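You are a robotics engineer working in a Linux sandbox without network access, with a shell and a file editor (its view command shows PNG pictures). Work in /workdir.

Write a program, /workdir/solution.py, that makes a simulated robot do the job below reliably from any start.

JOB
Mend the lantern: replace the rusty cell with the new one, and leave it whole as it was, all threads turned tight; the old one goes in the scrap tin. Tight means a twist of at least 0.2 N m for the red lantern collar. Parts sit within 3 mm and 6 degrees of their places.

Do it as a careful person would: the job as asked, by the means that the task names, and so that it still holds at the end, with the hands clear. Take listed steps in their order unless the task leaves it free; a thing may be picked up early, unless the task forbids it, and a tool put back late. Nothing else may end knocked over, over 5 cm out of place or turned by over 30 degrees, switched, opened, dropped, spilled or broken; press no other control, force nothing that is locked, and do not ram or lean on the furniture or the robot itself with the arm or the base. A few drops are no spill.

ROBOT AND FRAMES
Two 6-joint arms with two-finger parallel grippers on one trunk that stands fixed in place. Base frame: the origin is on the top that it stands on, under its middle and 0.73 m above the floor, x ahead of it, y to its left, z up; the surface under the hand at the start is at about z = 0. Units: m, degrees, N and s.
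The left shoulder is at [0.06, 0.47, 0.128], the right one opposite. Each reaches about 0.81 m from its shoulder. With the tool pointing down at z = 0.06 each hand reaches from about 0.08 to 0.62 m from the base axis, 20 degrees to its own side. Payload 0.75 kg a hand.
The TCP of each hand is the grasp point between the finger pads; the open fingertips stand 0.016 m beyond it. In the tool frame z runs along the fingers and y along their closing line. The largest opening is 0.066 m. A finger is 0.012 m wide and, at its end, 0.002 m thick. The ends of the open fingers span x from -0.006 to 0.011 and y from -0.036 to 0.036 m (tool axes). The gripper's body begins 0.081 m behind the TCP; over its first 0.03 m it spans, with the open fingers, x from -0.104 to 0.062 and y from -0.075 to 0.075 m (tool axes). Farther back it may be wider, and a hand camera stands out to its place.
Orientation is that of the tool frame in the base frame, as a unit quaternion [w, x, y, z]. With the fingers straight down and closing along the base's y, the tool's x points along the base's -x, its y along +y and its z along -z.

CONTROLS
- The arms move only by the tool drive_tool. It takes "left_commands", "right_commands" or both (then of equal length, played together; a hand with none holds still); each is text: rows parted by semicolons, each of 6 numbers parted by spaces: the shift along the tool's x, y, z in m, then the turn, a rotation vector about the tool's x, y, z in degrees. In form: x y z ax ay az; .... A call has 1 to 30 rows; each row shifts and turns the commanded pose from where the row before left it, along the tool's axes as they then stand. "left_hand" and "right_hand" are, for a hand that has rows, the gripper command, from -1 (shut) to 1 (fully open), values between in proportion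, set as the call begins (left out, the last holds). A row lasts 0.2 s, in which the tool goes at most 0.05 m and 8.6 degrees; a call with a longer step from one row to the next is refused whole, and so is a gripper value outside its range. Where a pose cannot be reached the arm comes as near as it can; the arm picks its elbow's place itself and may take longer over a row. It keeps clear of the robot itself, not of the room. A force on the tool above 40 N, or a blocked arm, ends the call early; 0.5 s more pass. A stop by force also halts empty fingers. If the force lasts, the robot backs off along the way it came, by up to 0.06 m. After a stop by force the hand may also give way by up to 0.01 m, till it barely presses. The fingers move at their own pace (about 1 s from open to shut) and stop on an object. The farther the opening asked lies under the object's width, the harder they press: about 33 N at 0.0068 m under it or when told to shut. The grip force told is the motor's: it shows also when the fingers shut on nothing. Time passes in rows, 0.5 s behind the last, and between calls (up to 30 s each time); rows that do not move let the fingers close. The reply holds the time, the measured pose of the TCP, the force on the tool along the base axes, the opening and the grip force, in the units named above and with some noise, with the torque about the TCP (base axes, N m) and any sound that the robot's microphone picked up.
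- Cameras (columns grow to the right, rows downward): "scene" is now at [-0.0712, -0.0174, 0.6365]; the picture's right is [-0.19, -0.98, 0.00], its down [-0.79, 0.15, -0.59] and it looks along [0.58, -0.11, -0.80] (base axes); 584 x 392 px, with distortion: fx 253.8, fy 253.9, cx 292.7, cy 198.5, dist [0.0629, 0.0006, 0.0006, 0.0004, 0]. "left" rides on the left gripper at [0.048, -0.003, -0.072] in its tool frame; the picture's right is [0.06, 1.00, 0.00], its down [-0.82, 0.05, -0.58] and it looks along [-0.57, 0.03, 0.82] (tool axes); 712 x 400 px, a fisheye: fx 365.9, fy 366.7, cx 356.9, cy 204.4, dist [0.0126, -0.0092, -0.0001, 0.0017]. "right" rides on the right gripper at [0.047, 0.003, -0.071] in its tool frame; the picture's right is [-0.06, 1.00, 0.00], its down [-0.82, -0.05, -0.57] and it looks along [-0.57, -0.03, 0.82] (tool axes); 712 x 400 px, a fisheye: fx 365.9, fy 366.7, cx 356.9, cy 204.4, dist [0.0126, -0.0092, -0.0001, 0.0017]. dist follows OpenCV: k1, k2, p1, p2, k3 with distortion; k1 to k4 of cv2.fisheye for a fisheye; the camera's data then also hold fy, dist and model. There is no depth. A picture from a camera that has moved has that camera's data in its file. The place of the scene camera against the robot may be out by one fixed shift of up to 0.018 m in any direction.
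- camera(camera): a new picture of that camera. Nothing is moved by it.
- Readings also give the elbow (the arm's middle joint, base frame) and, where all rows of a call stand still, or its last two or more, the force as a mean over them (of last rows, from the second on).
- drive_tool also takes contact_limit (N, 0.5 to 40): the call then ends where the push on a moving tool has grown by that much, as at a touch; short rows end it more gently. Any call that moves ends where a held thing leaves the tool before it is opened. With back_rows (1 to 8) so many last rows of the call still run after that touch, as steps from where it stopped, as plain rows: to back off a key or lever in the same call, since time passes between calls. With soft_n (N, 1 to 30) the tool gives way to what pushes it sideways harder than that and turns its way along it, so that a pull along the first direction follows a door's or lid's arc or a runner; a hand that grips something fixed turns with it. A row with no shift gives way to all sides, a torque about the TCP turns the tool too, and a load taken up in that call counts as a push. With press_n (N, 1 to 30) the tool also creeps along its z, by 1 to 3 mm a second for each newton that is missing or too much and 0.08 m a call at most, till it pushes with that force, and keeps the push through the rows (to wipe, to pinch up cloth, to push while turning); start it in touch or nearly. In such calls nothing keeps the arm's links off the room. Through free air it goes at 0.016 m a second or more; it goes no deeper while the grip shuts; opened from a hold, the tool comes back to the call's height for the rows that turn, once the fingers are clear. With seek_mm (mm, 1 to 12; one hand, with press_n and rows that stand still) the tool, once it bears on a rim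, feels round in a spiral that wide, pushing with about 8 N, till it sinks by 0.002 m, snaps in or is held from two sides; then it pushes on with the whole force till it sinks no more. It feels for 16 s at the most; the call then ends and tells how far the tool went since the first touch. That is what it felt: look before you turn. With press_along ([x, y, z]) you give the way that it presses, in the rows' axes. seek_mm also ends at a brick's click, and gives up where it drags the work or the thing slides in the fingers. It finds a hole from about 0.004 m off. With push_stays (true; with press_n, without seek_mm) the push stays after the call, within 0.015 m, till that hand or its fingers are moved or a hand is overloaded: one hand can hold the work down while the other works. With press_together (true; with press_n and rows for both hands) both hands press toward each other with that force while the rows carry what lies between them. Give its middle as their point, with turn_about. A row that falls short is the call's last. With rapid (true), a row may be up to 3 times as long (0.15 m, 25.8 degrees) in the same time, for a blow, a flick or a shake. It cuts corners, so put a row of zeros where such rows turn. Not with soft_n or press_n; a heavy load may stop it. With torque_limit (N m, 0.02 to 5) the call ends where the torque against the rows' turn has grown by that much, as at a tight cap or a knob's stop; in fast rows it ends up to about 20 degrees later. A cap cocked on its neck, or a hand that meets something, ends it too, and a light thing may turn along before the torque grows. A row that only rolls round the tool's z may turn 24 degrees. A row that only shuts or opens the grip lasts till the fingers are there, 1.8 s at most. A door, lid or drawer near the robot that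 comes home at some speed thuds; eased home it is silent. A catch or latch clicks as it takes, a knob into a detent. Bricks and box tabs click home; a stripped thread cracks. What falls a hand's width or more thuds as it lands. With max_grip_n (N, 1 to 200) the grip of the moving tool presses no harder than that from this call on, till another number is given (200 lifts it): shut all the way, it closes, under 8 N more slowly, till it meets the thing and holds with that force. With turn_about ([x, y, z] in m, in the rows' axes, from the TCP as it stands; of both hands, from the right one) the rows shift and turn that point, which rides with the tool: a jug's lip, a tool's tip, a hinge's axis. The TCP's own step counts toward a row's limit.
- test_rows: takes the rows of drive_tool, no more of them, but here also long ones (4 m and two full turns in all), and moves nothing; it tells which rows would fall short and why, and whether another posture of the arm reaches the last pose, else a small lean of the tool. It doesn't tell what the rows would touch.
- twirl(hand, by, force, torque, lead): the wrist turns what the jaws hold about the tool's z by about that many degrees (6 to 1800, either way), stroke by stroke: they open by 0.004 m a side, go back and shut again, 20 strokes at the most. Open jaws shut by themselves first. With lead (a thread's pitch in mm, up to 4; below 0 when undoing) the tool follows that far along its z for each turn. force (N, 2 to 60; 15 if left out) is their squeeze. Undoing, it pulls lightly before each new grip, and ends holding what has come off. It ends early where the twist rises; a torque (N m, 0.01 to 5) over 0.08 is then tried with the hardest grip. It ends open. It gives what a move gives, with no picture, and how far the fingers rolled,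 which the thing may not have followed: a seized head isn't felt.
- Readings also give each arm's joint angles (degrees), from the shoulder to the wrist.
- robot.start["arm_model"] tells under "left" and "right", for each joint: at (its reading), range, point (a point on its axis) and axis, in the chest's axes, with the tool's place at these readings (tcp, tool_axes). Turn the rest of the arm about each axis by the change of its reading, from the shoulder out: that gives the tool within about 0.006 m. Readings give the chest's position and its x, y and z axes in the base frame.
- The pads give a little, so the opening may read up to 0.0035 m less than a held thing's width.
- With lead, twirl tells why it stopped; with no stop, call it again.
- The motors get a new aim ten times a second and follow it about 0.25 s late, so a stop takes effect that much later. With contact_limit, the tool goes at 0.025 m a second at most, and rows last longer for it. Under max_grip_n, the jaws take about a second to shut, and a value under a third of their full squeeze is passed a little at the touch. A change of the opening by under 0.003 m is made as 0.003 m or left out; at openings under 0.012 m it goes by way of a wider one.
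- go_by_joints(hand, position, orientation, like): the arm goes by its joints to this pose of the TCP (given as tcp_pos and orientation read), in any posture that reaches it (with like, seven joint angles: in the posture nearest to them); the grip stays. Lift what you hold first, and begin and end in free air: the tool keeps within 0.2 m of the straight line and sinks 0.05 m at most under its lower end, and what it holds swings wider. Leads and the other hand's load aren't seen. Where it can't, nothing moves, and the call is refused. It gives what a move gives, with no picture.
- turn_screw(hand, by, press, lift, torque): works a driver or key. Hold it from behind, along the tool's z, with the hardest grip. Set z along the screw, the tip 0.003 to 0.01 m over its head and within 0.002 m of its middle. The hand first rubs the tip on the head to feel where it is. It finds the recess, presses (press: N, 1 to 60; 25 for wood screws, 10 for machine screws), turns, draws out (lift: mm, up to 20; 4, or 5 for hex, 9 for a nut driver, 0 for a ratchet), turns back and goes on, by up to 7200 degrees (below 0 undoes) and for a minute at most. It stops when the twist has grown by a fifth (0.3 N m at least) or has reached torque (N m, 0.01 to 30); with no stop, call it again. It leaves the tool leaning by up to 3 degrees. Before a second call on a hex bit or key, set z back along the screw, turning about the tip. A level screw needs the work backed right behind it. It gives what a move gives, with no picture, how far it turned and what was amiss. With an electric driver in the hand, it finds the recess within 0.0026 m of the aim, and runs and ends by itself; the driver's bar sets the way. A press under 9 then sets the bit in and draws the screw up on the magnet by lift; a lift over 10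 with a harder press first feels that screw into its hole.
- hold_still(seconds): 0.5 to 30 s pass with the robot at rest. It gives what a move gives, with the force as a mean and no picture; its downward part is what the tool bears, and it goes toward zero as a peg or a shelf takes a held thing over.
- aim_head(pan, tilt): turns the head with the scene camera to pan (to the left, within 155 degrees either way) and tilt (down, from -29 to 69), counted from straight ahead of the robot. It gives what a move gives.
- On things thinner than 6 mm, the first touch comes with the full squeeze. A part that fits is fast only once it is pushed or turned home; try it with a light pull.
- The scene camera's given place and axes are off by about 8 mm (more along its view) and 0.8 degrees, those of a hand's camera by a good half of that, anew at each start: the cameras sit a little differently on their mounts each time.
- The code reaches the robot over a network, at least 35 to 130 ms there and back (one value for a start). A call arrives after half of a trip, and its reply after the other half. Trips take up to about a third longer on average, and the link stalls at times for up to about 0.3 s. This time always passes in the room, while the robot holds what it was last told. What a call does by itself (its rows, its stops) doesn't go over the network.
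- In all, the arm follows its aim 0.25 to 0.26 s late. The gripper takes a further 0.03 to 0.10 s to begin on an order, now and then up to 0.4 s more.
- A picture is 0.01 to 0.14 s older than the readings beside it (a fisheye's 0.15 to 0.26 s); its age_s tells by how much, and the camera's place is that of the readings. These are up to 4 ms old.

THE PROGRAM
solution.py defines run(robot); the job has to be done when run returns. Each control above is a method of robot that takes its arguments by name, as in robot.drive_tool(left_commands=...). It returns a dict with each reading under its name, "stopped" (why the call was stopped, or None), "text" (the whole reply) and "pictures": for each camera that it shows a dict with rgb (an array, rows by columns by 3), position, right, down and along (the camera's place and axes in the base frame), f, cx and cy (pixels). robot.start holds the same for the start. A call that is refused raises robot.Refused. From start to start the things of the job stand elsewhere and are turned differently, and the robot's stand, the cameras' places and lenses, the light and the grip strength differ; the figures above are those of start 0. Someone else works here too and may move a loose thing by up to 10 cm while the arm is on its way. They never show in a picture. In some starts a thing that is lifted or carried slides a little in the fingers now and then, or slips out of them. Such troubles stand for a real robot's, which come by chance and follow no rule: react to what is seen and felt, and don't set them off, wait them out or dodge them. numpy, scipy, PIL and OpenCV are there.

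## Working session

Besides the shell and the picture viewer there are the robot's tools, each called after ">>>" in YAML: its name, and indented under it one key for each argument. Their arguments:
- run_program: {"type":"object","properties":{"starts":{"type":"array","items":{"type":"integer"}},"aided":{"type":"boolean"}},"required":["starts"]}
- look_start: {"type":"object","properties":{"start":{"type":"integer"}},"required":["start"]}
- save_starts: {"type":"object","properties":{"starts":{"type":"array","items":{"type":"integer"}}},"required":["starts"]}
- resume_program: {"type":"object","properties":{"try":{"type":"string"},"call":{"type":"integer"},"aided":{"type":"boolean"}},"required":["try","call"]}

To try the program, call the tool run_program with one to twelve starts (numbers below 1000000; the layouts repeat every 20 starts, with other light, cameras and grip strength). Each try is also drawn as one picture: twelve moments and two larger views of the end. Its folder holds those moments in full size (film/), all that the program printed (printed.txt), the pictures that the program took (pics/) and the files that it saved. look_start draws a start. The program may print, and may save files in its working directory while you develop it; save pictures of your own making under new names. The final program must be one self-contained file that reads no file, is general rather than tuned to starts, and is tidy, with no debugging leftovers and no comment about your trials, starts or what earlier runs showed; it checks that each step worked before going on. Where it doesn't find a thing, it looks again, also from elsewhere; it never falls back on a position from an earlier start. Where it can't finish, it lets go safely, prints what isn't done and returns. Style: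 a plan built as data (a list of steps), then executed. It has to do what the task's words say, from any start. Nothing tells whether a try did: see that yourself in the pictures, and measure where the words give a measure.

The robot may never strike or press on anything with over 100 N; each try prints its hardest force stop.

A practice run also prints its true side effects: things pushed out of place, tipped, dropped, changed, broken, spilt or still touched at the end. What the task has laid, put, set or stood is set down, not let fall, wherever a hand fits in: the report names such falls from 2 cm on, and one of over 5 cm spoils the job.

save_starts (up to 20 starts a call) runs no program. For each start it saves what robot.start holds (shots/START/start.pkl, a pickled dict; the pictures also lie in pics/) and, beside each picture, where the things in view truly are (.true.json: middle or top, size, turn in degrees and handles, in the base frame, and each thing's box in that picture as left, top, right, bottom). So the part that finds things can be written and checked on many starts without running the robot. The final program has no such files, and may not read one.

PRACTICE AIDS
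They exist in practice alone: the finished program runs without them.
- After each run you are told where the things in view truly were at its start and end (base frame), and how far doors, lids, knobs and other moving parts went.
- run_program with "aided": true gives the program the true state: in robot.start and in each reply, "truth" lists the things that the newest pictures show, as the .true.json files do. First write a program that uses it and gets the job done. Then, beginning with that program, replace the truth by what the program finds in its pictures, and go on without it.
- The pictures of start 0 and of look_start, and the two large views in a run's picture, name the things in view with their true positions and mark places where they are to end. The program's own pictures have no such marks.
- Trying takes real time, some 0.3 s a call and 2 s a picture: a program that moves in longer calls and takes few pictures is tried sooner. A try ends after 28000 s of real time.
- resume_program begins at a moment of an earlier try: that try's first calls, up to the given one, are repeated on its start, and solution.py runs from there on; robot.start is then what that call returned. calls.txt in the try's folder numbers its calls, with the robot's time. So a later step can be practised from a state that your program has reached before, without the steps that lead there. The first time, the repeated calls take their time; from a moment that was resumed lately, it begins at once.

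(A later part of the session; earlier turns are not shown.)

```bash
cd /workdir && cat src/40_shapes.py
```

```text
# ---------------------------------------------------------------- round parts

NEAR, FAR, ROUND = (0, 62), (100, 180), (0, 180)


class Shape:
    """A round part, measured in mm from the middle of its underside.

    rings: (radius, height, arc) of its visible circles; an arc is counted from the side that faces the eye.
    sides: (radius, from, to) of the walls whose outline shows.
    doubt: the share of its lines that reflections may fake."""

    def __init__(self, radius, height, colour, rings, sides, doubt=0.03):
        self.radius, self.height, self.colour = radius * 1e-3, height * 1e-3, colour
        self.rings, self.sides, self.doubt = rings, sides, doubt
        self.top = 1e-3 * max([height] + [z + 1 for _, z, _ in rings])
        self.extent = 1e-3 * max([radius] + [r for r, _, _ in rings])

    def middle(self, pose):
        return pose.apply(self.height / 2 * UP)

    def box(self, pose):
        """The upright box round it: x, y, yaw, half length and width, a rounding added to these, and its top."""
        return *pose.p[:2], 0.0, 0.0, 0.0, self.extent, pose.p[2] + self.top

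    def outline(self, eye):
        """Points and tangents of the lines seen from the eye, in the part's own frame."""
        points, tangents = [], []
        for radius, z, (first, last) in self.rings:
            count = max(2, int((last - first) * radius ** 0.5 / 36))
            half = np.radians(first + (last - first) * (np.arange(count) + 0.5) / count)
            angle = np.r_[half, -half]
            points.append(np.c_[radius * np.cos(angle), radius * np.sin(angle), 0 * angle + z])
            tangents.append(np.c_[-np.sin(angle), np.cos(angle), 0 * angle])
        for radius, low, high in self.sides:
            x = radius * min(0.95, 1e-3 * radius / np.hypot(*eye[:2]))
            z = np.arange(low, high, 4.0)
            for y in np.array([1, -1]) * np.sqrt(radius ** 2 - x ** 2):
                points.append(np.c_[0 * z + x, 0 * z + y, z])
                tangents.append(np.tile(UP, (len(z), 1)))
        facing = about_z(np.arctan2(eye[1], eye[0])).T
        return 1e-3 * np.vstack(points) @ facing, np.vstack(tangents) @ facing

    def cover(self):
        """Points within the silhouette and just outside it, for an eye that lies towards +x and above."""
        r, h = self.radius, self.height
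        inner = [(r * np.cos(a), r * np.sin(a), h * z) for a in (-0.8, 0, 0.8) for z in (0.1, 0.35, 0.6, 0.85)]
        inner += [(0.85 * r * np.cos(a), 0.85 * r * np.sin(a), h) for a in np.radians(np.arange(0, 360, 60))]
        r = 1.2 * r + 0.004
        outer = [(0, side * r, h * z) for side in (1, -1) for z in (0.1, 0.5, 0.9)]
        outer += [(way * r * np.cos(a), r * np.sin(a), h * (way < 0)) for way in (1, -1) for a in (-0.7, 0, 0.7)]
        return np.array(inner), np.array(outer)

    def shows_colour(self, view, pose):
        """Whether the part's wall has its colour; grey, which may be clear or mirroring, always passes."""
        wall = facing_arc(view, pose.p + 0.87 * self.height * UP, 0.95 * self.radius)
        return self.colour == "grey" or sample(colour_map(view, self.colour), wall).mean() > 0.3

    def fits(self, view, place):
        """The poses that the part may have near this place, each with the share of its lines that lie on edges."""
        return [fit_shape(view, self, upright(place), on_level(0.008))]


class Tin(Shape):
    """An open box with rounded corners."""

    def __init__(self, length, width, height, corner):
        super().__init__((length + width) / 4, height, "grey", [], [])
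        angle = np.radians(np.arange(0, 360, 4.0))
        ways = np.c_[np.cos(angle), np.sin(angle)]
        core, low, high = np.array([length, width]) / 2 - corner, 0 * angle, 0 * angle + length
        for _ in range(20):
            middle = (low + high) / 2
            beyond = np.maximum(np.abs(ways) * middle[:, None] - core, 0)
            outside = np.linalg.norm(beyond, axis=1) > corner
            low, high = np.where(outside, low, middle), np.where(outside, middle, high)
        self.rim = 1e-3 * np.c_[ways * low[:, None], 0 * angle + height]
        self.sizes = 1e-3 * np.r_[core, corner, height]
        self.normals = np.c_[unit(beyond) * np.sign(ways), 0 * angle]

    def box(self, pose):
        return *pose.p[:2], yaw_of(pose), *self.sizes

    def outline(self, eye):
        near = (self.normals * (eye - self.rim)).sum(1, keepdims=True) > 0
        return self.rim - 0.003 * near * self.normals, np.cross(UP, self.normals)

    def match(self, view, poses):
        """How well the tin's grey fills its rim, and ends beyond it, at each of these poses."""
        rim, normals = self.rim[::3], self.normals[::3]
        shares = []
        for offsets in (np.vstack([rim - 0.005 * normals, rim * [0.5, 0.5, 1]]),
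                        np.vstack([rim + 0.007 * normals, (rim + 0.007 * normals) * [1, 1, 0]])):
            points = np.array([pose.apply(offsets) for pose in poses])
            pixels = view.pixels(points)
            seen = view.inside(pixels, 1) & in_sight(view, self, points)
            grey = sample(colour_map(view, "dull"), pixels)
            if shares:
                grey, seen = np.minimum(*np.split(grey, 2, 1)), np.logical_and(*np.split(seen, 2, 1))
            shares.append((grey * seen).sum(1) / np.maximum(seen.sum(1), 0.2 * seen.shape[1]))
        return shares[0] - shares[1]

    def fits(self, view, place):
        yaws = np.radians(np.arange(0, 180, 15))
        poses = [Pose(about_z(yaw), point) for point in bench_grid(place, 0.03, 0.006) for yaw in yaws]
        match = self.match(view, poses)
        return [self.fit_near(view, poses[match.argmax()])] if match.max() > 0.5 else []

    def fit_near(self, view, guess):
        pose, score = fit_shape(view, self, guess, on_level(0.01) + [free(UP, 0.2, 0.3, turn=True)])
        return pose, min(score, self.match(view, [pose])[0] - 0.25)


class Solid(Shape):
    """A round part in any attitude.

    profile: (radius, height) of its corners, from the bottom up; rings: those of the circles that show on it.
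    waists: the heights at which it may be gripped when it has fallen, the best first.
    lie: the tilt of its axis, in degrees, when it lies on its side.
    capped: its underside is blue, and its top face is not."""

    def __init__(self, shape, waists, profile, rings, lie=90, capped=False):
        super().__init__(1e3 * shape.radius, 1e3 * shape.height, shape.colour, [], [], shape.doubt)
        self.top, self.extent, self.lie, self.capped = shape.top, shape.extent, np.radians(lie), capped
        self.waists, self.profile = 1e-3 * np.array(waists), 1e-3 * np.array(profile)
        points, tangents, marked = [], [], []
        for radius, z in rings + profile:
            angle = np.linspace(0, 2 * np.pi, int(10 * radius ** 0.5), endpoint=False)
            points.append(1e-3 * np.c_[radius * np.cos(angle), radius * np.sin(angle), 0 * angle + z])
            tangents.append(np.c_[-np.sin(angle), np.cos(angle), 0 * angle])
            marked += [(radius, z) in rings] * len(angle)
        self.circles, self.tangents, self.marked = np.vstack(points), np.vstack(tangents), np.array(marked)

    def box(self, pose):
        heading = attitude(pose)[0]
        points = pose.apply(self.circles) @ about_z(heading)
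        low, high = points.min(0), points.max(0)
        return *(about_z(heading) @ (low + high) / 2)[:2], heading, *(high - low)[:2] / 2, 0.0, high[2]

    def outline(self, eye):
        points, tangents, distance = [self.circles], [self.tangents], np.hypot(*eye[:2])
        for (radius, low), (other, high) in zip(self.profile, self.profile[1:]):
            if radius == other and radius < 0.9 * distance:
                x, z = radius ** 2 / distance, np.arange(low + 0.002, high - 0.001, 0.003)
                for y in np.array([1, -1]) * np.sqrt(radius ** 2 - x ** 2):
                    points.append(np.c_[0 * z + x, 0 * z + y, z] @ about_z(-np.arctan2(eye[1], eye[0])))
                    tangents.append(np.tile(UP, (len(z), 1)))
        points, tangents = np.vstack(points), np.vstack(tangents)
        rays, steps = unit(eye - points), np.geomspace(0.001, 0.07, 12)
        x, y, z = (points + rays * np.r_[steps, -steps][:, None, None]).T
        solid = np.hypot(x, y) < np.interp(z, *self.profile.T[::-1], left=0, right=0) - 0.0002
        marked = np.r_[self.marked, np.zeros(len(points) - len(self.marked), bool)]
        keep = np.flatnonzero(~solid[:, :12].any(1) & (marked | ~solid[:, 12:].any(1)))
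        cells = np.round(rays[keep] * np.linalg.norm(eye) / 0.0025)
        keep = keep[np.unique(cells, axis=0, return_index=True)[1]]
        return points[keep], tangents[keep]

    def cover(self):
        size, angle = np.sqrt(2 * self.radius * self.height / np.pi), np.radians(np.arange(0, 360, 30))
        ring = size * np.c_[np.cos(angle), np.sin(angle), 0 * angle]
        return np.vstack([0.85 * ring, 0.45 * ring[::2]]) + self.radius * UP, 2 * ring + self.radius * UP

    def resting(self, place, heading, tilt):
        """The pose with its middle over the place and its lowest edge on the bench."""
        R = about_z(heading) @ rotation([0, tilt, 0])
        lowest = (self.profile @ [-np.sin(tilt), np.cos(tilt)]).min()
        return Pose(R, at_height(place - self.height / 2 * R[:, 2], -lowest))

    def seen_at(self, view, middle, heading, tilt):
        """The resting pose whose middle shows at the same pixel as this point."""
        height = self.middle(self.resting(middle, heading, tilt))[2]
        return self.resting(view.on_plane(view.pixels(middle), height), heading, tilt)

    def contrast(self, view, pose, shifts):
        """How much more of the part's colour lies just inside its silhouette than outside, at each pixel shift."""
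        pixels = view.pixels(pose.apply(self.circles))
        ways = np.c_[np.cos(np.arange(24) * np.pi / 12), np.sin(np.arange(24) * np.pi / 12)]
        hull, middle = cv2.convexHull(pixels.astype(np.float32))[:, 0], pixels.mean(0)
        normals = (np.roll(hull, -1, 0) - hull) @ [[0, -1], [1, 0]]
        reach = 1 / (ways @ normals.T / (((hull - middle) * normals).sum(1) + 1e-9)).max(1)
        inner, outer = (sample(colour_map(view, self.colour), middle + size * reach[:, None] * ways + shifts[:, None])
                        for size in (0.8, 1.2))
        return (inner - outer).mean(1)

    def leans(self, pose):
        return np.abs(attitude(pose)[1] - np.array([0, np.pi, self.lie])).min() > 0.01

    def fits(self, view, place):
        places, trials = bench_grid(at_height(place, self.radius), 0.024, 0.003), []
        shifts = view.pixels(places) - view.pixels(places.mean(0))
        for tilt in (0, np.pi, *self.lie + np.radians([-70, -40, -20, 0, 20, 40, 70])):
            for heading in np.radians(np.arange(0, 1 if tilt in (0, np.pi) else 360, 15)):
                pose = self.seen_at(view, places.mean(0), heading, tilt)
                points, tangents = self.outline(pose.local(view.pose.p))
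                pixels, normals = image_normals(view, view.pose, pose.apply(points), tangents @ pose.R.T)
                merit = edge_merit(view, pixels + shifts[:, None], normals, 2.0).mean(1)
                merit += 0.3 * self.contrast(view, pose, shifts)
                trials.append((merit.max(), places[merit.argmax()], heading, tilt))
        trials.sort(key=lambda trial: -trial[0])
        trials = trials[:4] + [trial for trial in trials[4:] if trial[3] in (0, np.pi, self.lie)][:6]
        fits = [self.fit_near(view, self.seen_at(view, *trial[1:])) for trial in trials]
        for leaning in {self.leans(pose) for pose, _ in fits}:
            pose = best(fit for fit in fits if self.leans(fit[0]) == leaning)[0]
            heading, tilt = attitude(pose)
            flipped = self.lie if abs(tilt - self.lie) < 0.01 else np.pi - tilt
            fits.append(self.fit_near(view, self.seen_at(view, self.middle(pose), heading + np.pi, flipped)))
        return fits

    def turns(self, pose, span):
        """The freedoms of its heading and its tilt, about its middle."""
        sideways = about_z(attitude(pose)[0])[:, 1]
        return [(np.r_[np.cross(way, pose.p - self.middle(pose)), way], span, 0.2)
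                for way in (np.cross(pose.R[:, 2], sideways), sideways)]

    def fit_near(self, view, pose):
        """The resting pose near this one and its score."""
        free_turns = 2 if self.leans(pose) else int(abs(attitude(pose)[1] - self.lie) < 0.01)
        for span in (0.1, 0):
            pose, score = fit_shape(view, self, pose, on_level(0.03 * span) + self.turns(pose, span)[:free_turns])
            pose = self.seen_at(view, self.middle(pose), *attitude(pose))
        return pose, score - self.blemish(view, pose)

    def fit_aloft(self, view, place):
        """Its pose and score where it rests on something of about this place's height; its size tells how far it is."""
        pose = best(self.fits(view.above(place[2]), at_height(place, 0.0)))[0].shifted(place[2] * UP)
        for span in (0.1, 0):
            depth = free(unit(self.middle(pose) - view.pose.p), 0.15 * span, 0.02)
            pose, score = fit_shape(view, self, pose, on_level(0.02 * span) + self.turns(pose, span) + [depth])
        return pose, score - self.blemish(view, pose)

    def blemish(self, view, pose):
        """How far the colours speak against this pose."""
        return 0.5 * max(0, 0.6 - self.contrast(view, pose, np.zeros((1, 2)))[0]) + 0.4 * self.wrong_end(view, pose)

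    def wrong_end(self, view, pose):
        """How far the colour of the end that faces the eye speaks against this pose; it is faint on a lying part."""
        eye = pose.local(view.pose.p)[2]
        if not self.capped or -0.03 < eye < self.height + 0.03:
            return 0.0
        face = pose.apply(bench_grid((eye > 0) * self.height * UP, 0.005, 0.005))
        colour = colour_map(view, "blue" if abs(pose.R[2, 2]) > 0.7 else "bluish")
        return abs(sample(colour, view.pixels(face)).mean() - (eye < 0))


def facing_arc(view, centre, radius):
    """Pixels of that piece of a level circle which faces the eye."""
    angles = bearing(centre, view.pose.p) + np.linspace(-0.6, 0.6, 9)
    return view.pixels(centre + radius * np.c_[np.cos(angles), np.sin(angles), 0 * angles])


def best(fits):
    return max(fits, key=lambda fit: fit[1], default=(None, 0.0))


def attitude(pose):
    """The heading of a part's axis and its tilt from upright."""
    axis = pose.R[:, 2]
    return float(np.arctan2(axis[1], axis[0])), float(np.arccos(np.clip(axis[2], -1, 1)))


def edge_tensor(view, blur):
    """Per pixel, the products of the colour gradients (xx, xy, yy)."""
    if blur not in view.tensors:
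        image = cv2.GaussianBlur(np.sqrt(view.rgb + 8), (0, 0), blur)
        dy, dx = (blur * d for d in np.gradient(image, axis=(0, 1)))
        view.tensors[blur] = np.stack([(dx * dx).sum(2), (dx * dy).sum(2), (dy * dy).sum(2)], -1)
    return view.tensors[blur]


def edge_strength(view, pixels, normals, blur):
    """The gradient across and along a line with these normals."""
    xx, xy, yy = np.moveaxis(sample(edge_tensor(view, blur), pixels), -1, 0)
    x, y = normals[..., 0], normals[..., 1]
    across = np.maximum(xx * x * x + 2 * xy * x * y + yy * y * y, 0)
    return np.sqrt(across), np.sqrt(np.maximum(xx + yy - across, 0))


def edge_merit(view, pixels, normals, blur):
    across, along = edge_strength(view, pixels, normals, blur)
    return (across - along) / (across + along + 0.25)


def nearest_edges(view, pixels, normals, reach):
    """The ridge of the gradient nearest to each pixel along its normal, and whether there is one."""
    steps = np.arange(-reach - 0.5, reach + 0.51, 0.5)
    across, along = edge_strength(view, pixels[:, None] + normals[:, None] * steps[:, None], normals[:, None], 1.0)
    before, here, after = across[:, :-2], across[:, 1:-1], across[:, 2:]
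    ridge = (here >= before) & (here > after) & (here > 2 * along[:, 1:-1]) & (here > 0.06)
    merit = ridge * here ** 0.5 * np.exp(-(steps[1:-1] / reach) ** 2)
    peak = np.arange(len(pixels)), merit.argmax(1)
    step = steps[1:-1][peak[1]] + 0.25 * ((after - before) / np.maximum(2 * here - before - after, 1e-6))[peak]
    good = ridge[peak]
    return pixels + normals * (good * step)[:, None], good


def clear_of_fingers(view, points):
    """Which points the fingers do not hide from a hand's camera."""
    if view.tool is None:
        return np.ones(points.shape[:-1], bool)
    points, eye = view.tool.local(points), view.tool.local(view.pose.p)
    hidden = np.zeros(points.shape[:-1], bool)
    for side in (1, -1):
        outer, _, inner = (FINGER_EDGES + [0, view.opening / 2, 0]) * [1, side, 1] - eye
        behind = side * points[..., 1] > view.opening / 2
        for edge, other in ((outer, inner), (inner, outer)):
            normal = unit(np.cross(*edge))
            behind &= unit(points - eye) @ normal * np.sign(other[1] @ normal) > -0.008
        hidden |= behind
    return ~hidden


def in_sight(view, shape, points):
    """Which points of a shape neither the fingers nor another held part hide."""
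    clear = clear_of_fingers(view, points)
    if view.held and view.held[1] is not shape:
        pose, held = view.held
        eye = pose.local(view.pose.p)
        ray = pose.local(points) - eye
        ends = np.sort([(z - eye[2]) / ray[..., 2] for z in (0, held.height)], axis=0)
        reach = np.clip(-(ray[..., :2] @ eye[:2]) / (ray[..., :2] ** 2).sum(-1), *ends)
        clear &= np.linalg.norm(eye[:2] + reach[..., None] * ray[..., :2], axis=-1) > held.extent + 0.001
    return clear


def fit_shape(view, shape, guess, freedoms, above=-1.0):
    """The pose near the guess at which the shape's lines lie on edges, and the share of them that do.

    freedoms: (six-vector of shift and turn in the base's axes, span to search either way, spread).
    above: the part is hidden below this height of its own."""
    ways, spans, spreads = (np.array(column, float) for column in zip(*freedoms))

    def lines(pose):
        points, tangents = shape.outline(pose.local(view.pose.p))
        pixels, normals = image_normals(view, view.pose, pose.apply(points), tangents @ pose.R.T)
        bare = points[:, 2] > above
        seen = bare & view.inside(pixels) & in_sight(view, shape, pose.apply(points))
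        return points[seen], pixels[seen], normals[seen], seen.sum() / bare.sum()

    def posed(x):
        return guess.nudged(x @ ways)

    x = np.zeros(len(ways))
    for blur, span in ((2.5, spans), (1.2, None)):
        points, pixels, normals, share = lines(posed(x))
        if share < 0.3:
            return guess, 0.0
        moves = np.array([view.pixels(posed(x + 1e-4 * e).apply(points)) - pixels for e in np.eye(len(x))]) / 1e-4
        pace = 1.3 * blur / np.sqrt(((moves * normals).sum(-1) ** 2).mean(1))
        counts = np.ceil(span / pace) if span is not None else np.full(len(x), 2) * (spans > 0)
        grid = np.stack(np.meshgrid(*[np.arange(-n, n + 1) * p for n, p in zip(counts, pace)]), -1).reshape(-1, len(x))
        nudges, world = grid @ ways, points @ posed(x).R.T
        trials = view.pixels(posed(x).p + world + nudges[:, None, :3] + np.cross(nudges[:, None, 3:], world))
        x = x + grid[edge_merit(view, trials, normals, blur).mean(1).argmax()]
    for reach in (3, 2, 1.5):
        points, pixels, normals, share = lines(posed(x))
        found, good = nearest_edges(view, pixels, normals, reach)

        def misses(x):
            return ((view.pixels(posed(x).apply(points)) - found) * normals).sum(1)[good]
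        x = solve(lambda x: np.r_[misses(x) / 0.5, x / spreads], x, 1e-3)
    return posed(x), float((np.abs(misses(x)) < 1.0).sum() / max(len(points), 1)) * (share > 0.3)


def fit_held(view, shape, guess):
    """The pose of a part in the fingers and its score; a long slide or a tilt has to fit clearly better."""
    x, y, z = view.tool.R.T
    view.held = guess, shape
    pivot = np.r_[np.cross(y, guess.p - view.tool.apply(PAD)), y]
    shifts = [free(x, 0.003, 0.002), free(z, 0.008, 0.002), free(y, 0, 0.0005)]
    pose, score = fit_shape(view, shape, guess, shifts)
    for start, freedoms in ((guess.shifted(-0.014 * UP), shifts), (guess, shifts + [(pivot, 0.1, 0.04)])):
        other = fit_shape(view, shape, start, freedoms)
        if other[1] > score + shape.doubt:
            pose, score = other
    return pose, score


def free(way, span, spread, turn=False):
    return (np.r_[0, 0, 0, way] if turn else np.r_[way, 0, 0, 0]), span, spread


def upright(point):
    return Pose(np.eye(3), point)


def on_level(span):
    return [free([1, 0, 0], span, 0.02), free([0, 1, 0], span, 0.02)]


def colour_map(view, colour):
    """How well each pixel has this colour, judged against the wood of the bench."""
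    if not view.colours:
        logs = np.log(cv2.GaussianBlur(view.rgb, (0, 0), 0.7) + 10)
        tint = np.dstack([logs[..., 0] - logs[..., 1], logs[..., 2] - logs[..., 1], logs.mean(2)])
        woody = tint[(np.abs(tint[..., :2] - WOOD_TINT[:2]).max(-1) < 0.12) & (tint[..., 2] > 4.2)]
        wood = np.median(woody, axis=0) if len(woody) > 2000 else WOOD_TINT
        r, b, light = np.moveaxis(tint - wood, -1, 0).astype(np.float32)
        dull = ramp(b - r, 0.04, 0.14) * ramp(b - r, 0.6, 0.45)
        view.colours = {"red": ramp(r, 0.4, 0.6) * ramp(b, -0.15, -0.05),
                        "blue": ramp(b - r, 0.5, 0.75),
                        "bluish": ramp(b - r, 0.22, 0.42),
                        "rust": ramp(r, 0.15, 0.25) * ramp(r, 0.65, 0.5) * ramp(b, 0.0, -0.08),
                        "dull": dull,
                        "grey": dull * ramp(light, -1.1, -0.8),
                        "wood": ramp(np.hypot(r, b), 0.14, 0.08) * ramp(light, -1.0, -0.7)}
    return view.colours[colour]


def bench_grid(middle, span, step):
    side = np.arange(-span, span + 1e-6, step)
    return np.stack(np.meshgrid(side, side, [0.0]), -1).reshape(-1, 3) + middle


def colour_match(view, shape, places):
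    """How well a patch of the shape's colour and size stands out at each of these places."""
    ahead = unit((view.pose.p - places) * [1, 1, 0])[:, None]
    shares = []
    for offsets in shape.cover():
        points = places[:, None] + ahead * offsets[:, :1] + np.cross(UP, ahead) * offsets[:, 1:2] + UP * offsets[:, 2:]
        pixels = view.pixels(points)
        seen = view.inside(pixels, 1) & in_sight(view, shape, points)
        shares.append((sample(colour_map(view, shape.colour), pixels) * seen).sum(1)
                      / np.maximum(seen.sum(1), 0.7 * len(offsets)))
    return shares[0] - 0.7 * shares[1]


def spot_colour(view, shape, places, count=3):
    """The best few of the places for this shape, each with its colour match."""
    match, spots = colour_match(view, shape, places), []
    while len(spots) < count and len(match) and match.max() > 0.3:
        spots.append((places[match.argmax()], float(match.max())))
        match = match * (np.linalg.norm(places - spots[-1][0], axis=1) > 1.2 * shape.radius)
    return spots


WOOD_TINT = np.array([0.13, -0.25, 4.9])
FOOT = Shape(46, 36, "red", [], [])
TIN = Tin(109, 84, 40, 12)
COLLAR = Shape(29, 42, "red", [(22.9, 42.2, ROUND), (26.8, 41.9, FAR), (28.6, 0.2, NEAR), (25.7, 0.9, (135, 180))],
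               [(28.5, 6, 26)])
GLOBE = Shape(22.5, 65, "grey", [(22.7, 57.9, (0, 125)), (17.5, 64.2, ROUND), (24.7, 1.1, (0, 80))], [(20.2, 12, 40)],
              doubt=0.1)
HEAD = Shape(20, 48, "grey", [(24.3, 0, (0, 75)), (19.4, 3.5, NEAR), (19.4, 26.4, NEAR), (16.3, 41.6, (0, 125)),
                              (19, 40.2, (80, 150)), (6.7, 56.9, FAR)], [(19.2, 16, 40), (7.2, 44, 56)], doubt=0.15)
BARE_HEAD = Shape(19, 30, "grey", [(24.3, 0, (0, 75)), (19.4, 3.5, NEAR), (19.3, 26, (75, 150)), (6.7, 56.9, FAR)],
                  [(7.2, 32, 56)], doubt=0.15)
REFLECTOR = Shape(19, 16, "grey", [(16.3, 15.6, (0, 125)), (18.6, 14.6, (60, 180)), (7.9, 1, ROUND)], [], doubt=0.1)
NEW_CELL = Shape(16, 67, "blue", [(15.8, 65.8, FAR), (12, 66.8, ROUND), (14.9, 0.2, NEAR)], [(15.7, 4, 64)])
OLD_CELL = Shape(16, 67, "rust", [(15.8, 65.8, FAR), (5.3, 68.9, ROUND), (14.9, 0.2, NEAR)], [(15.9, 4, 64)])
NECK = Shape(24.5, 56, None, [(24.1, 55.4, (70, 130)), (24.2, 36, (0, 75))], [(24.9, 39, 54)])
CAPPED_NECK = Shape(24.5, 58, None, [(24.4, 58, (0, 75)), (24.2, 36, (0, 50))], [])
FALLEN = {
    COLLAR: Solid(COLLAR, [21, 11, 31], [(28.5, 0), (28.5, 40), (26.8, 42)],
                  [(28.5, 0), (25.7, 0), (26.8, 42), (22.9, 42)]),
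    GLOBE: Solid(GLOBE, [32, 18, 48], [(24.7, 0), (24.7, 2), (22.4, 2.1), (22.4, 58), (17.5, 64.5)],
                 [(24.7, 0), (20.2, 0), (17.5, 64.5)], lie=92),
    HEAD: Solid(HEAD, [19], [(24.3, 0), (24.3, 3), (19.3, 3.1), (19.3, 42), (7, 42.1), (7, 57)],
                [(24.3, 0), (24.3, 3), (16.8, 0), (19.3, 26), (7, 57)], lie=101),
    BARE_HEAD: Solid(BARE_HEAD, [19], [(24.3, 0), (24.3, 3), (19.3, 3.1), (19.3, 26), (7, 26.1), (7, 57)],
                     [(24.3, 0), (24.3, 3), (16.8, 0), (19.3, 26), (7, 57)], lie=109),
    REFLECTOR: Solid(REFLECTOR, [13], [(11, 0), (17, 7), (18.6, 16)], [(7.9, 0), (16.3, 16), (18.6, 16)], lie=60),
    NEW_CELL: Solid(NEW_CELL, [34, 14, 54], [(16, 0), (16, 66.8)], [(16, 0), (16, 66.8)], capped=True),
    OLD_CELL: Solid(OLD_CELL, [34, 14, 54], [(16, 0), (16, 67.5), (5.3, 67.6), (5.3, 70)],
                    [(16, 0), (16, 67.5), (5.3, 70)])}
```

```bash
cd /workdir && cat src/50_bench.py
```

```text
# ---------------------------------------------------------------- the bench and what is on it

ON_BENCH, IN_LANTERN, IN_TIN = "on the bench", "in the lantern", "in the tin"
IN_HAND, ON_HEAD, ASKEW, LOST = "in the hand", "on the light head", "askew on the lantern", "lost"
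NECK_TOP, TIN_FLOOR = 0.056, 0.004
LOOK_HEIGHT, SEARCH_RADIUS = 0.16, 0.43
MIDDLE_LEAN, SLANT = np.radians([7, 12])
TURNS = np.radians([0, -20, 20, -40, 40, -65, 65, -90, 90])

# Places from which to look at a point of the bench: the hand's distance from it in m, and its lean in degrees.
VANTAGES = [(0.06, 0), (0.09, 0), (0.1, 10), (0.13, 20), (0.17, 25), (0.22, 30), (0.0, -15), (-0.04, -25)]

# Points on the back of a finger (y counted from its pad), and on the gripper's body and the wrist (tool frame).
FINGER = 1e-3 * np.array([(x, y, z) for z, y, xs in ((16, 3, (-6, 9)), (0, 9, (-8, 12)), (-15, 16, (-13, 15)),
                                                     (-30, 23, (-19, 18)), (-50, 33, (-25, 0, 22))) for x in xs])
BODY = 1e-3 * np.array(list(product((35, 70), (-15, 15), [-60]))
                       + list(product(np.linspace(-104, 62, 7), np.linspace(-75, 75, 6), (-81, -111)))
                       + list(product((-50, 0, 50), (-50, 0, 50), (-150, -190, -230))))


class Part:
    """A loose thing. Heights in m: of its underside when seated in the lantern, of what it has to pass
    over on the way there, and of the pads above its underside; width is that between the pads."""

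    def __init__(self, name, shape, place, seat=0.0, rim=0.0, hold=0.0, width=0.0):
        self.name, self.shape, self.place = name, shape, place
        self.seat, self.rim, self.hold, self.width = seat, rim, hold, width
        self.pose = None
        self.fallen = self.shaken = False
        self.tilt = 0.0

    @property
    def model(self):
        return FALLEN[self.shape] if self.fallen else self.shape

    @property
    def settled(self):
        """Whether it stands upright and, in the lantern, has gone all the way down."""
        return not self.fallen and self.pose.p[2] < self.seat + 0.01

    @property
    def middle(self):
        return self.shape.middle(self.pose)

    @property
    def top(self):
        return self.model.box(self.pose)[-1]

    @property
    def waist(self):
        """The point at which the pads take it where it stands; in the lantern the fingertips stay above the neck."""
        lowest = NECK_TOP + 0.003 + FINGERTIP - PAD[2] if self.place == IN_LANTERN else 0.0
        return at_height(self.pose.p, max(self.pose.p[2] + self.hold, lowest))

    @property
    def span(self):
        """The opening with which the fingers go round it."""
        return min(self.width + 0.015, MAX_OPENING) if self.fallen else MAX_OPENING


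def hand_points(opening=MAX_OPENING):
    finger = FINGER + [0, opening / 2, 0]
    return np.vstack([finger, finger * [1, -1, 1], BODY])


def distances(points, boxes):
    """The level distance from each of these points to each of these boxes."""
    x, y = np.moveaxis(points[:, None, :2] - boxes[:, :2], -1, 0)
    cos, sin = np.cos(boxes[:, 2]), np.sin(boxes[:, 2])
    beyond = np.abs(np.dstack([cos * x + sin * y, cos * y - sin * x])) - boxes[:, 3:5]
    return np.linalg.norm(np.maximum(beyond, 0), axis=-1) + np.minimum(beyond.max(-1), 0) - boxes[:, 5]


def at_least(pose, height):
    return pose.shifted(max(0.0, height - pose.p[2]) * UP)


def grasp_pose(point, yaw, lean, roll=0.0):
    """The hand's pose with the middle of its pads at this point, rolled about the level line towards yaw."""
    pose = hand_pose(point, yaw, lean).nudged(np.r_[0, 0, 0, about_z(yaw)[:, 0] * roll])
    return pose.shifted(-pose.R @ PAD)


def raising(pose):
    """The axis about which a part at this pose turns towards upright."""
    return unit(np.cross(pose.R[:, 2], UP))


def carry_pose(arm, point, yaw):
    """The hand's pose at which its load has the tilt that it is to get, and rests with its middle over the point."""
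    part, hand = arm.held, hand_pose(point, yaw)
    load = hand @ arm.grip
    heading, tilt = attitude(load)
    R = rotation(raising(load) * (tilt - part.tilt)) @ hand.R
    return Pose(R, FALLEN[part.shape].resting(point, heading, part.tilt).p + point[2] * UP - R @ arm.grip.p)


def least_lean(arm, *points):
    """The least lean with which the arm can work at all these points, or None."""
    points = [at_height(point + margin * unit(point - arm.shoulder), LOOK_HEIGHT + 0.015)
              for point in points for margin in (0.01, -0.01)]
    for lean in np.radians([0, 10, 20, -15, -30]):
        if all(arm.reaches(hand_pose(point, bearing(arm.shoulder, point), lean)) for point in points):
            return lean
    return None


class Bench:
    """What is known of the things on the bench, and where that leaves room."""

    def __init__(self):
        self.parts = {part.name: part for part in (
            Part("collar", COLLAR, IN_LANTERN, seat=0.051, rim=0.124, hold=0.022, width=0.057),
            Part("globe", GLOBE, IN_LANTERN, seat=0.059, rim=0.114, hold=0.038, width=0.0443),
            Part("reflector", REFLECTOR, ON_HEAD, seat=0.082, rim=0.114, hold=0.012, width=0.0368),
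            Part("head", HEAD, IN_LANTERN, seat=0.056, rim=0.078, hold=0.014, width=0.038),
            Part("rusty cell", OLD_CELL, IN_LANTERN, seat=0.008, rim=NECK_TOP, hold=0.046, width=0.0316),
            Part("new cell", NEW_CELL, ON_BENCH, seat=0.008, rim=NECK_TOP, hold=0.046, width=0.0316),
            Part("tin", TIN, ON_BENCH))}
        self.tin = self.parts["tin"]
        self.lantern = self.overview = None
        self.clutter = np.zeros((0, 7))
        self.taken = []

    def at(self, place):
        return [part for part in self.parts.values() if part.place == place]

    def position(self, place):
        """Where the tin stands, or else the lantern."""
        return (self.tin.pose if place == IN_TIN else self.lantern).p

    def seat_pose(self, part):
        return upright(at_height(self.lantern.p, part.seat))

    def place_lantern(self, pose):
        self.lantern = pose
        for part in self.at(IN_LANTERN):
            part.pose = self.seat_pose(part)

    def bareness(self, places, span):
        """The share of bare wood round each of these places in the first picture from the head."""
        around = places[:, None] + bench_grid(np.zeros(3), span, span / 4)
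        return sample(colour_map(self.overview, "wood"), self.overview.pixels(around)).mean(1)

    def map_clutter(self):
        """Notes the places that are taken by things which are no part of the job."""
        places = bench_grid([0.1, 0, 0.015], 0.7, 0.025)
        places = places[(places[:, 0] > -0.15) & (places[:, 0] < 0.65) & (self.room(places) > 0.06)]
        places = places[self.bareness(places, 0.012) < 0.3]
        self.clutter = np.c_[places[:, :2], np.tile([0, 0, 0, 0.018, 0.2], (len(places), 1))]

    def obstacles(self, without=()):
        """Boxes round everything that stands on the bench."""
        tiers = (FRAME_HALF, 0.002, FRAME_TOP), (FOOT_HALF, 0.002, FOOT_TOP), (0, 0.025, NECK_TOP)
        found = [(*self.lantern.p[:2], yaw_of(self.lantern), half, half, rounding, top) for half, rounding, top in tiers]
        return np.array(found + [part.model.box(part.pose) for part in self.parts.values()
                                 if part.pose is not None and part.place != IN_HAND and part not in without])

    def room(self, places, without=()):
        """The distance from each of these places to the nearest obstacle."""
        return distances(places, self.obstacles(without)).min(1)

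    def clearance(self, pose, without=(), opening=MAX_OPENING):
        """The room round the hand; one that leans far also has to mind the bench and the clutter."""
        hand, boxes = hand_points(opening), self.obstacles(without)
        points = pose.apply(hand)
        if pose.R[2, 2] > -0.85:
            boxes = np.vstack([boxes, self.clutter])
        room = np.maximum(distances(points, boxes), points[:, 2:] - boxes[:, -1])
        return min(room.min(), 4 * points[hand[:, 2] < FINGERTIP, 2].min())

    def ceiling(self):
        """The height at which fingertips or a carried part pass over everything."""
        return max(self.obstacles()[:, -1].max(), 0.07) + 0.014

    def lifted(self, arm, pose):
        """The pose, raised so far that the hand and its load pass over everything."""
        lowest = pose.apply(hand_points())[:, 2].min()
        if arm.held:
            lowest = min(lowest, (pose @ arm.grip).apply(FALLEN[arm.held.shape].circles)[:, 2].min())
        return pose.shifted(max(0.0, self.ceiling() - lowest) * UP)

    def can_work(self, arm, pose, without=()):
        """Whether the hand has room at this pose, and reaches it from above."""
        above = at_least(pose, LOOK_HEIGHT + 0.012)
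        return self.clearance(pose, without) > 0 and arm.reaches(pose) and arm.reaches(above)

    def ways(self, arm, pose_at, point, without=(), turns=TURNS):
        """The poses pose_at(yaw) at which the hand can work, those with the most room first."""
        poses = [(pose_at(bearing(arm.shoulder, point) + turn), turn) for turn in turns]
        poses.sort(key=lambda entry: 0.002 * abs(entry[1]) - min(self.clearance(entry[0], without), 0.012))
        return (pose for pose, _ in poses if self.can_work(arm, pose, without))

    def ways_down(self, arm, point, without=(), turns=TURNS):
        """The hand's poses at which its load rests on this point."""
        return self.ways(arm, lambda yaw: carry_pose(arm, point, yaw), point, without, turns)

    def way_into_tin(self, arm):
        """The hand's pose at which its load rests in the tin, lengthwise if it is lying; or None."""
        floor = at_height(self.tin.pose.p, TIN_FLOOR)
        lengthwise = wrapped(yaw_of(self.tin.pose) - bearing(arm.shoulder, floor), np.pi)
        return next(self.ways_down(arm, floor, [self.tin], [lengthwise] if arm.held.fallen else TURNS), None)

    def grips(self, arm, part, pose, turning, least_room):
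        """Grips on a fallen part at this pose: for turning it a quarter nearer to upright, or else just to move it.

        Each is the hand's pose and the part's next tilt; those with the most room come first."""
        heading, tilt = attitude(pose)
        rests = np.array([SLANT, part.model.lie, np.pi])
        wanted = rests[max(np.abs(rests - tilt).argmin() - turning, 0)]
        if tilt > 3:
            sides = product(np.radians(np.arange(0, 360, 30)), (1, -1) if turning else (1,))
        else:
            sides = ((0.0, 1), (np.pi, -1))
        slants = np.radians([(0, 0)] if turning else list(product((0, -20, 20), (0,) if tilt > 3 else (0, -17, 17))))
        waists, trials = part.model.waists[:1 if turning else None], []
        for (turn, way), (lean, roll), waist in product(sides, slants, waists):
            point = pose.apply(waist * UP) + 0.002 * UP
            hand = grasp_pose(point, heading + turn, MIDDLE_LEAN + lean + way * (wanted - tilt) / 2, roll)
            room = self.clearance(hand, [part], part.span)
            if room > least_room:
                trials.append((min(room, 0.008) - 0.004 * (abs(lean) + abs(roll)) - 0.1 * abs(waist - waists[0]), hand))
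        for _, hand in sorted(trials, key=lambda trial: -trial[0]):
            if arm.reaches(hand) and arm.reaches(hand.shifted((self.ceiling() + 0.008) * UP)):
                yield hand, wanted

    def landing(self, arm, takers):
        """A free spot for the arm's load, from which the takers can go on with it, and the hand's pose there."""
        part = arm.held
        for spot in self.free_spots(part, takers):
            for hand in self.ways_down(arm, spot):
                if not arm.reaches(hand.shifted((self.ceiling() + 0.008) * UP)):
                    continue
                poses = [(hand @ arm.grip).nudged(np.r_[np.zeros(5), turn]) for turn in (-0.12, 0, 0.12)]
                if part.tilt <= SLANT or all(any(self.grips(takers[0], part, pose, True, 0.008)) for pose in poses):
                    return spot, hand
        raise Trouble(f"there is no free place for the {part.name}")

    def neighbour(self, part):
        """The nearest part that stands close by and may be moved, or None."""
        others = [other for other in self.at(ON_BENCH) if other not in (part, self.tin) and not other.fallen]
        other = min(others, key=lambda other: gap(other.middle, part.middle), default=None)
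        return other if other and gap(other.middle, part.middle) < 0.085 else None

    def free_spots(self, part, arms):
        """Bare places on the bench that these arms reach well, away from the other things; the best first."""
        spots = bench_grid([0.27, 0, 0], 0.4, 0.02)
        spots = spots[(spots[:, 0] > 0.14) & (spots[:, 0] < 0.37)]
        room = self.room(spots, [part])
        for spot in self.taken:
            room = np.minimum(room, np.linalg.norm(spots - spot, axis=1) - 0.03)
        spans = np.array([np.linalg.norm((spots - arm.shoulder)[:, :2], axis=1) for arm in arms])
        cost = 8 * np.maximum((0.13 if part.fallen else 0.1) - room, 0) + 9 * (room < 0.04) \
            + 6 * np.maximum(spans.max(0) - 0.53, 0) + 10 * np.maximum(0.27 - spans.min(0), 0) \
            + 2 * np.maximum(0.9 - self.bareness(spots, 0.05), 0) \
            + 0.5 * np.linalg.norm(spots - self.lantern.p, axis=1) + 0.5 * np.abs(spots[:, 0] - 0.25)
        return (spots[i] for i in np.argsort(cost)[:80]
                if cost[i] < 9 and all(least_lean(arm, spots[i]) is not None for arm in arms))

    def places_for(self, part, middle, span, step):
        """The places in this square where the part could be."""
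        places = bench_grid(at_height(middle, 0.0), span, step)
        places = places[(places[:, 0] > 0.03) & (places[:, 0] < 0.55) & (np.abs(places[:, 1]) < 0.48)]
        return places[self.vacant(places, part)]

    def vacant(self, places, part):
        """Which places are near the lantern, but not in it, in the clutter or in another thing of the part's colour."""
        around = self.lantern.local(places)[:, :2]
        vacant = (np.abs(around).max(1) > 0.06) & (np.linalg.norm(around, axis=1) < SEARCH_RADIUS)
        vacant &= KDTree(self.clutter[:, :2]).query(places[:, :2])[0] > 0.022
        for other in self.at(ON_BENCH):
            if other is not part and other.shape.colour == part.shape.colour:
                vacant &= np.linalg.norm((places - other.middle)[:, :2], axis=1) > other.shape.radius + 0.008
        return vacant

    def oddness(self, view, part, pose):
        """How much better a part has to fit at this pose: it has to be in sight, and to lean on something if at all."""
        middle, stack = part.shape.middle(pose)[None], max([NECK_TOP] + [other.top for other in self.at(IN_LANTERN)])
        hidden = behind_cylinder(self.lantern.local(view.pose.p), self.lantern.local(middle), 0.02, 0.0, stack)[0]
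        if not self.vacant(middle, part)[0] or (part.fallen and hidden):
            return 1.0
        if part.fallen and part.model.leans(pose):
            return 0.08 if self.room(middle, [part])[0] < 0.05 else 0.25
        return 0.0

    def vantage(self, arm, point, yaw):
        """A pose from which the hand's camera sees this point of the bench, or None."""
        for back, lean in VANTAGES:
            pose = hand_pose(at_height(point, LOOK_HEIGHT) + about_z(yaw) @ [-back, 0, 0], yaw, np.radians(lean))
            pose = self.lifted(arm, pose)
            if abs(pose.p[1]) < abs(arm.shoulder[1]) + 0.03 and arm.reaches(pose.shifted(0.01 * UP)):
                return pose
        return None
```

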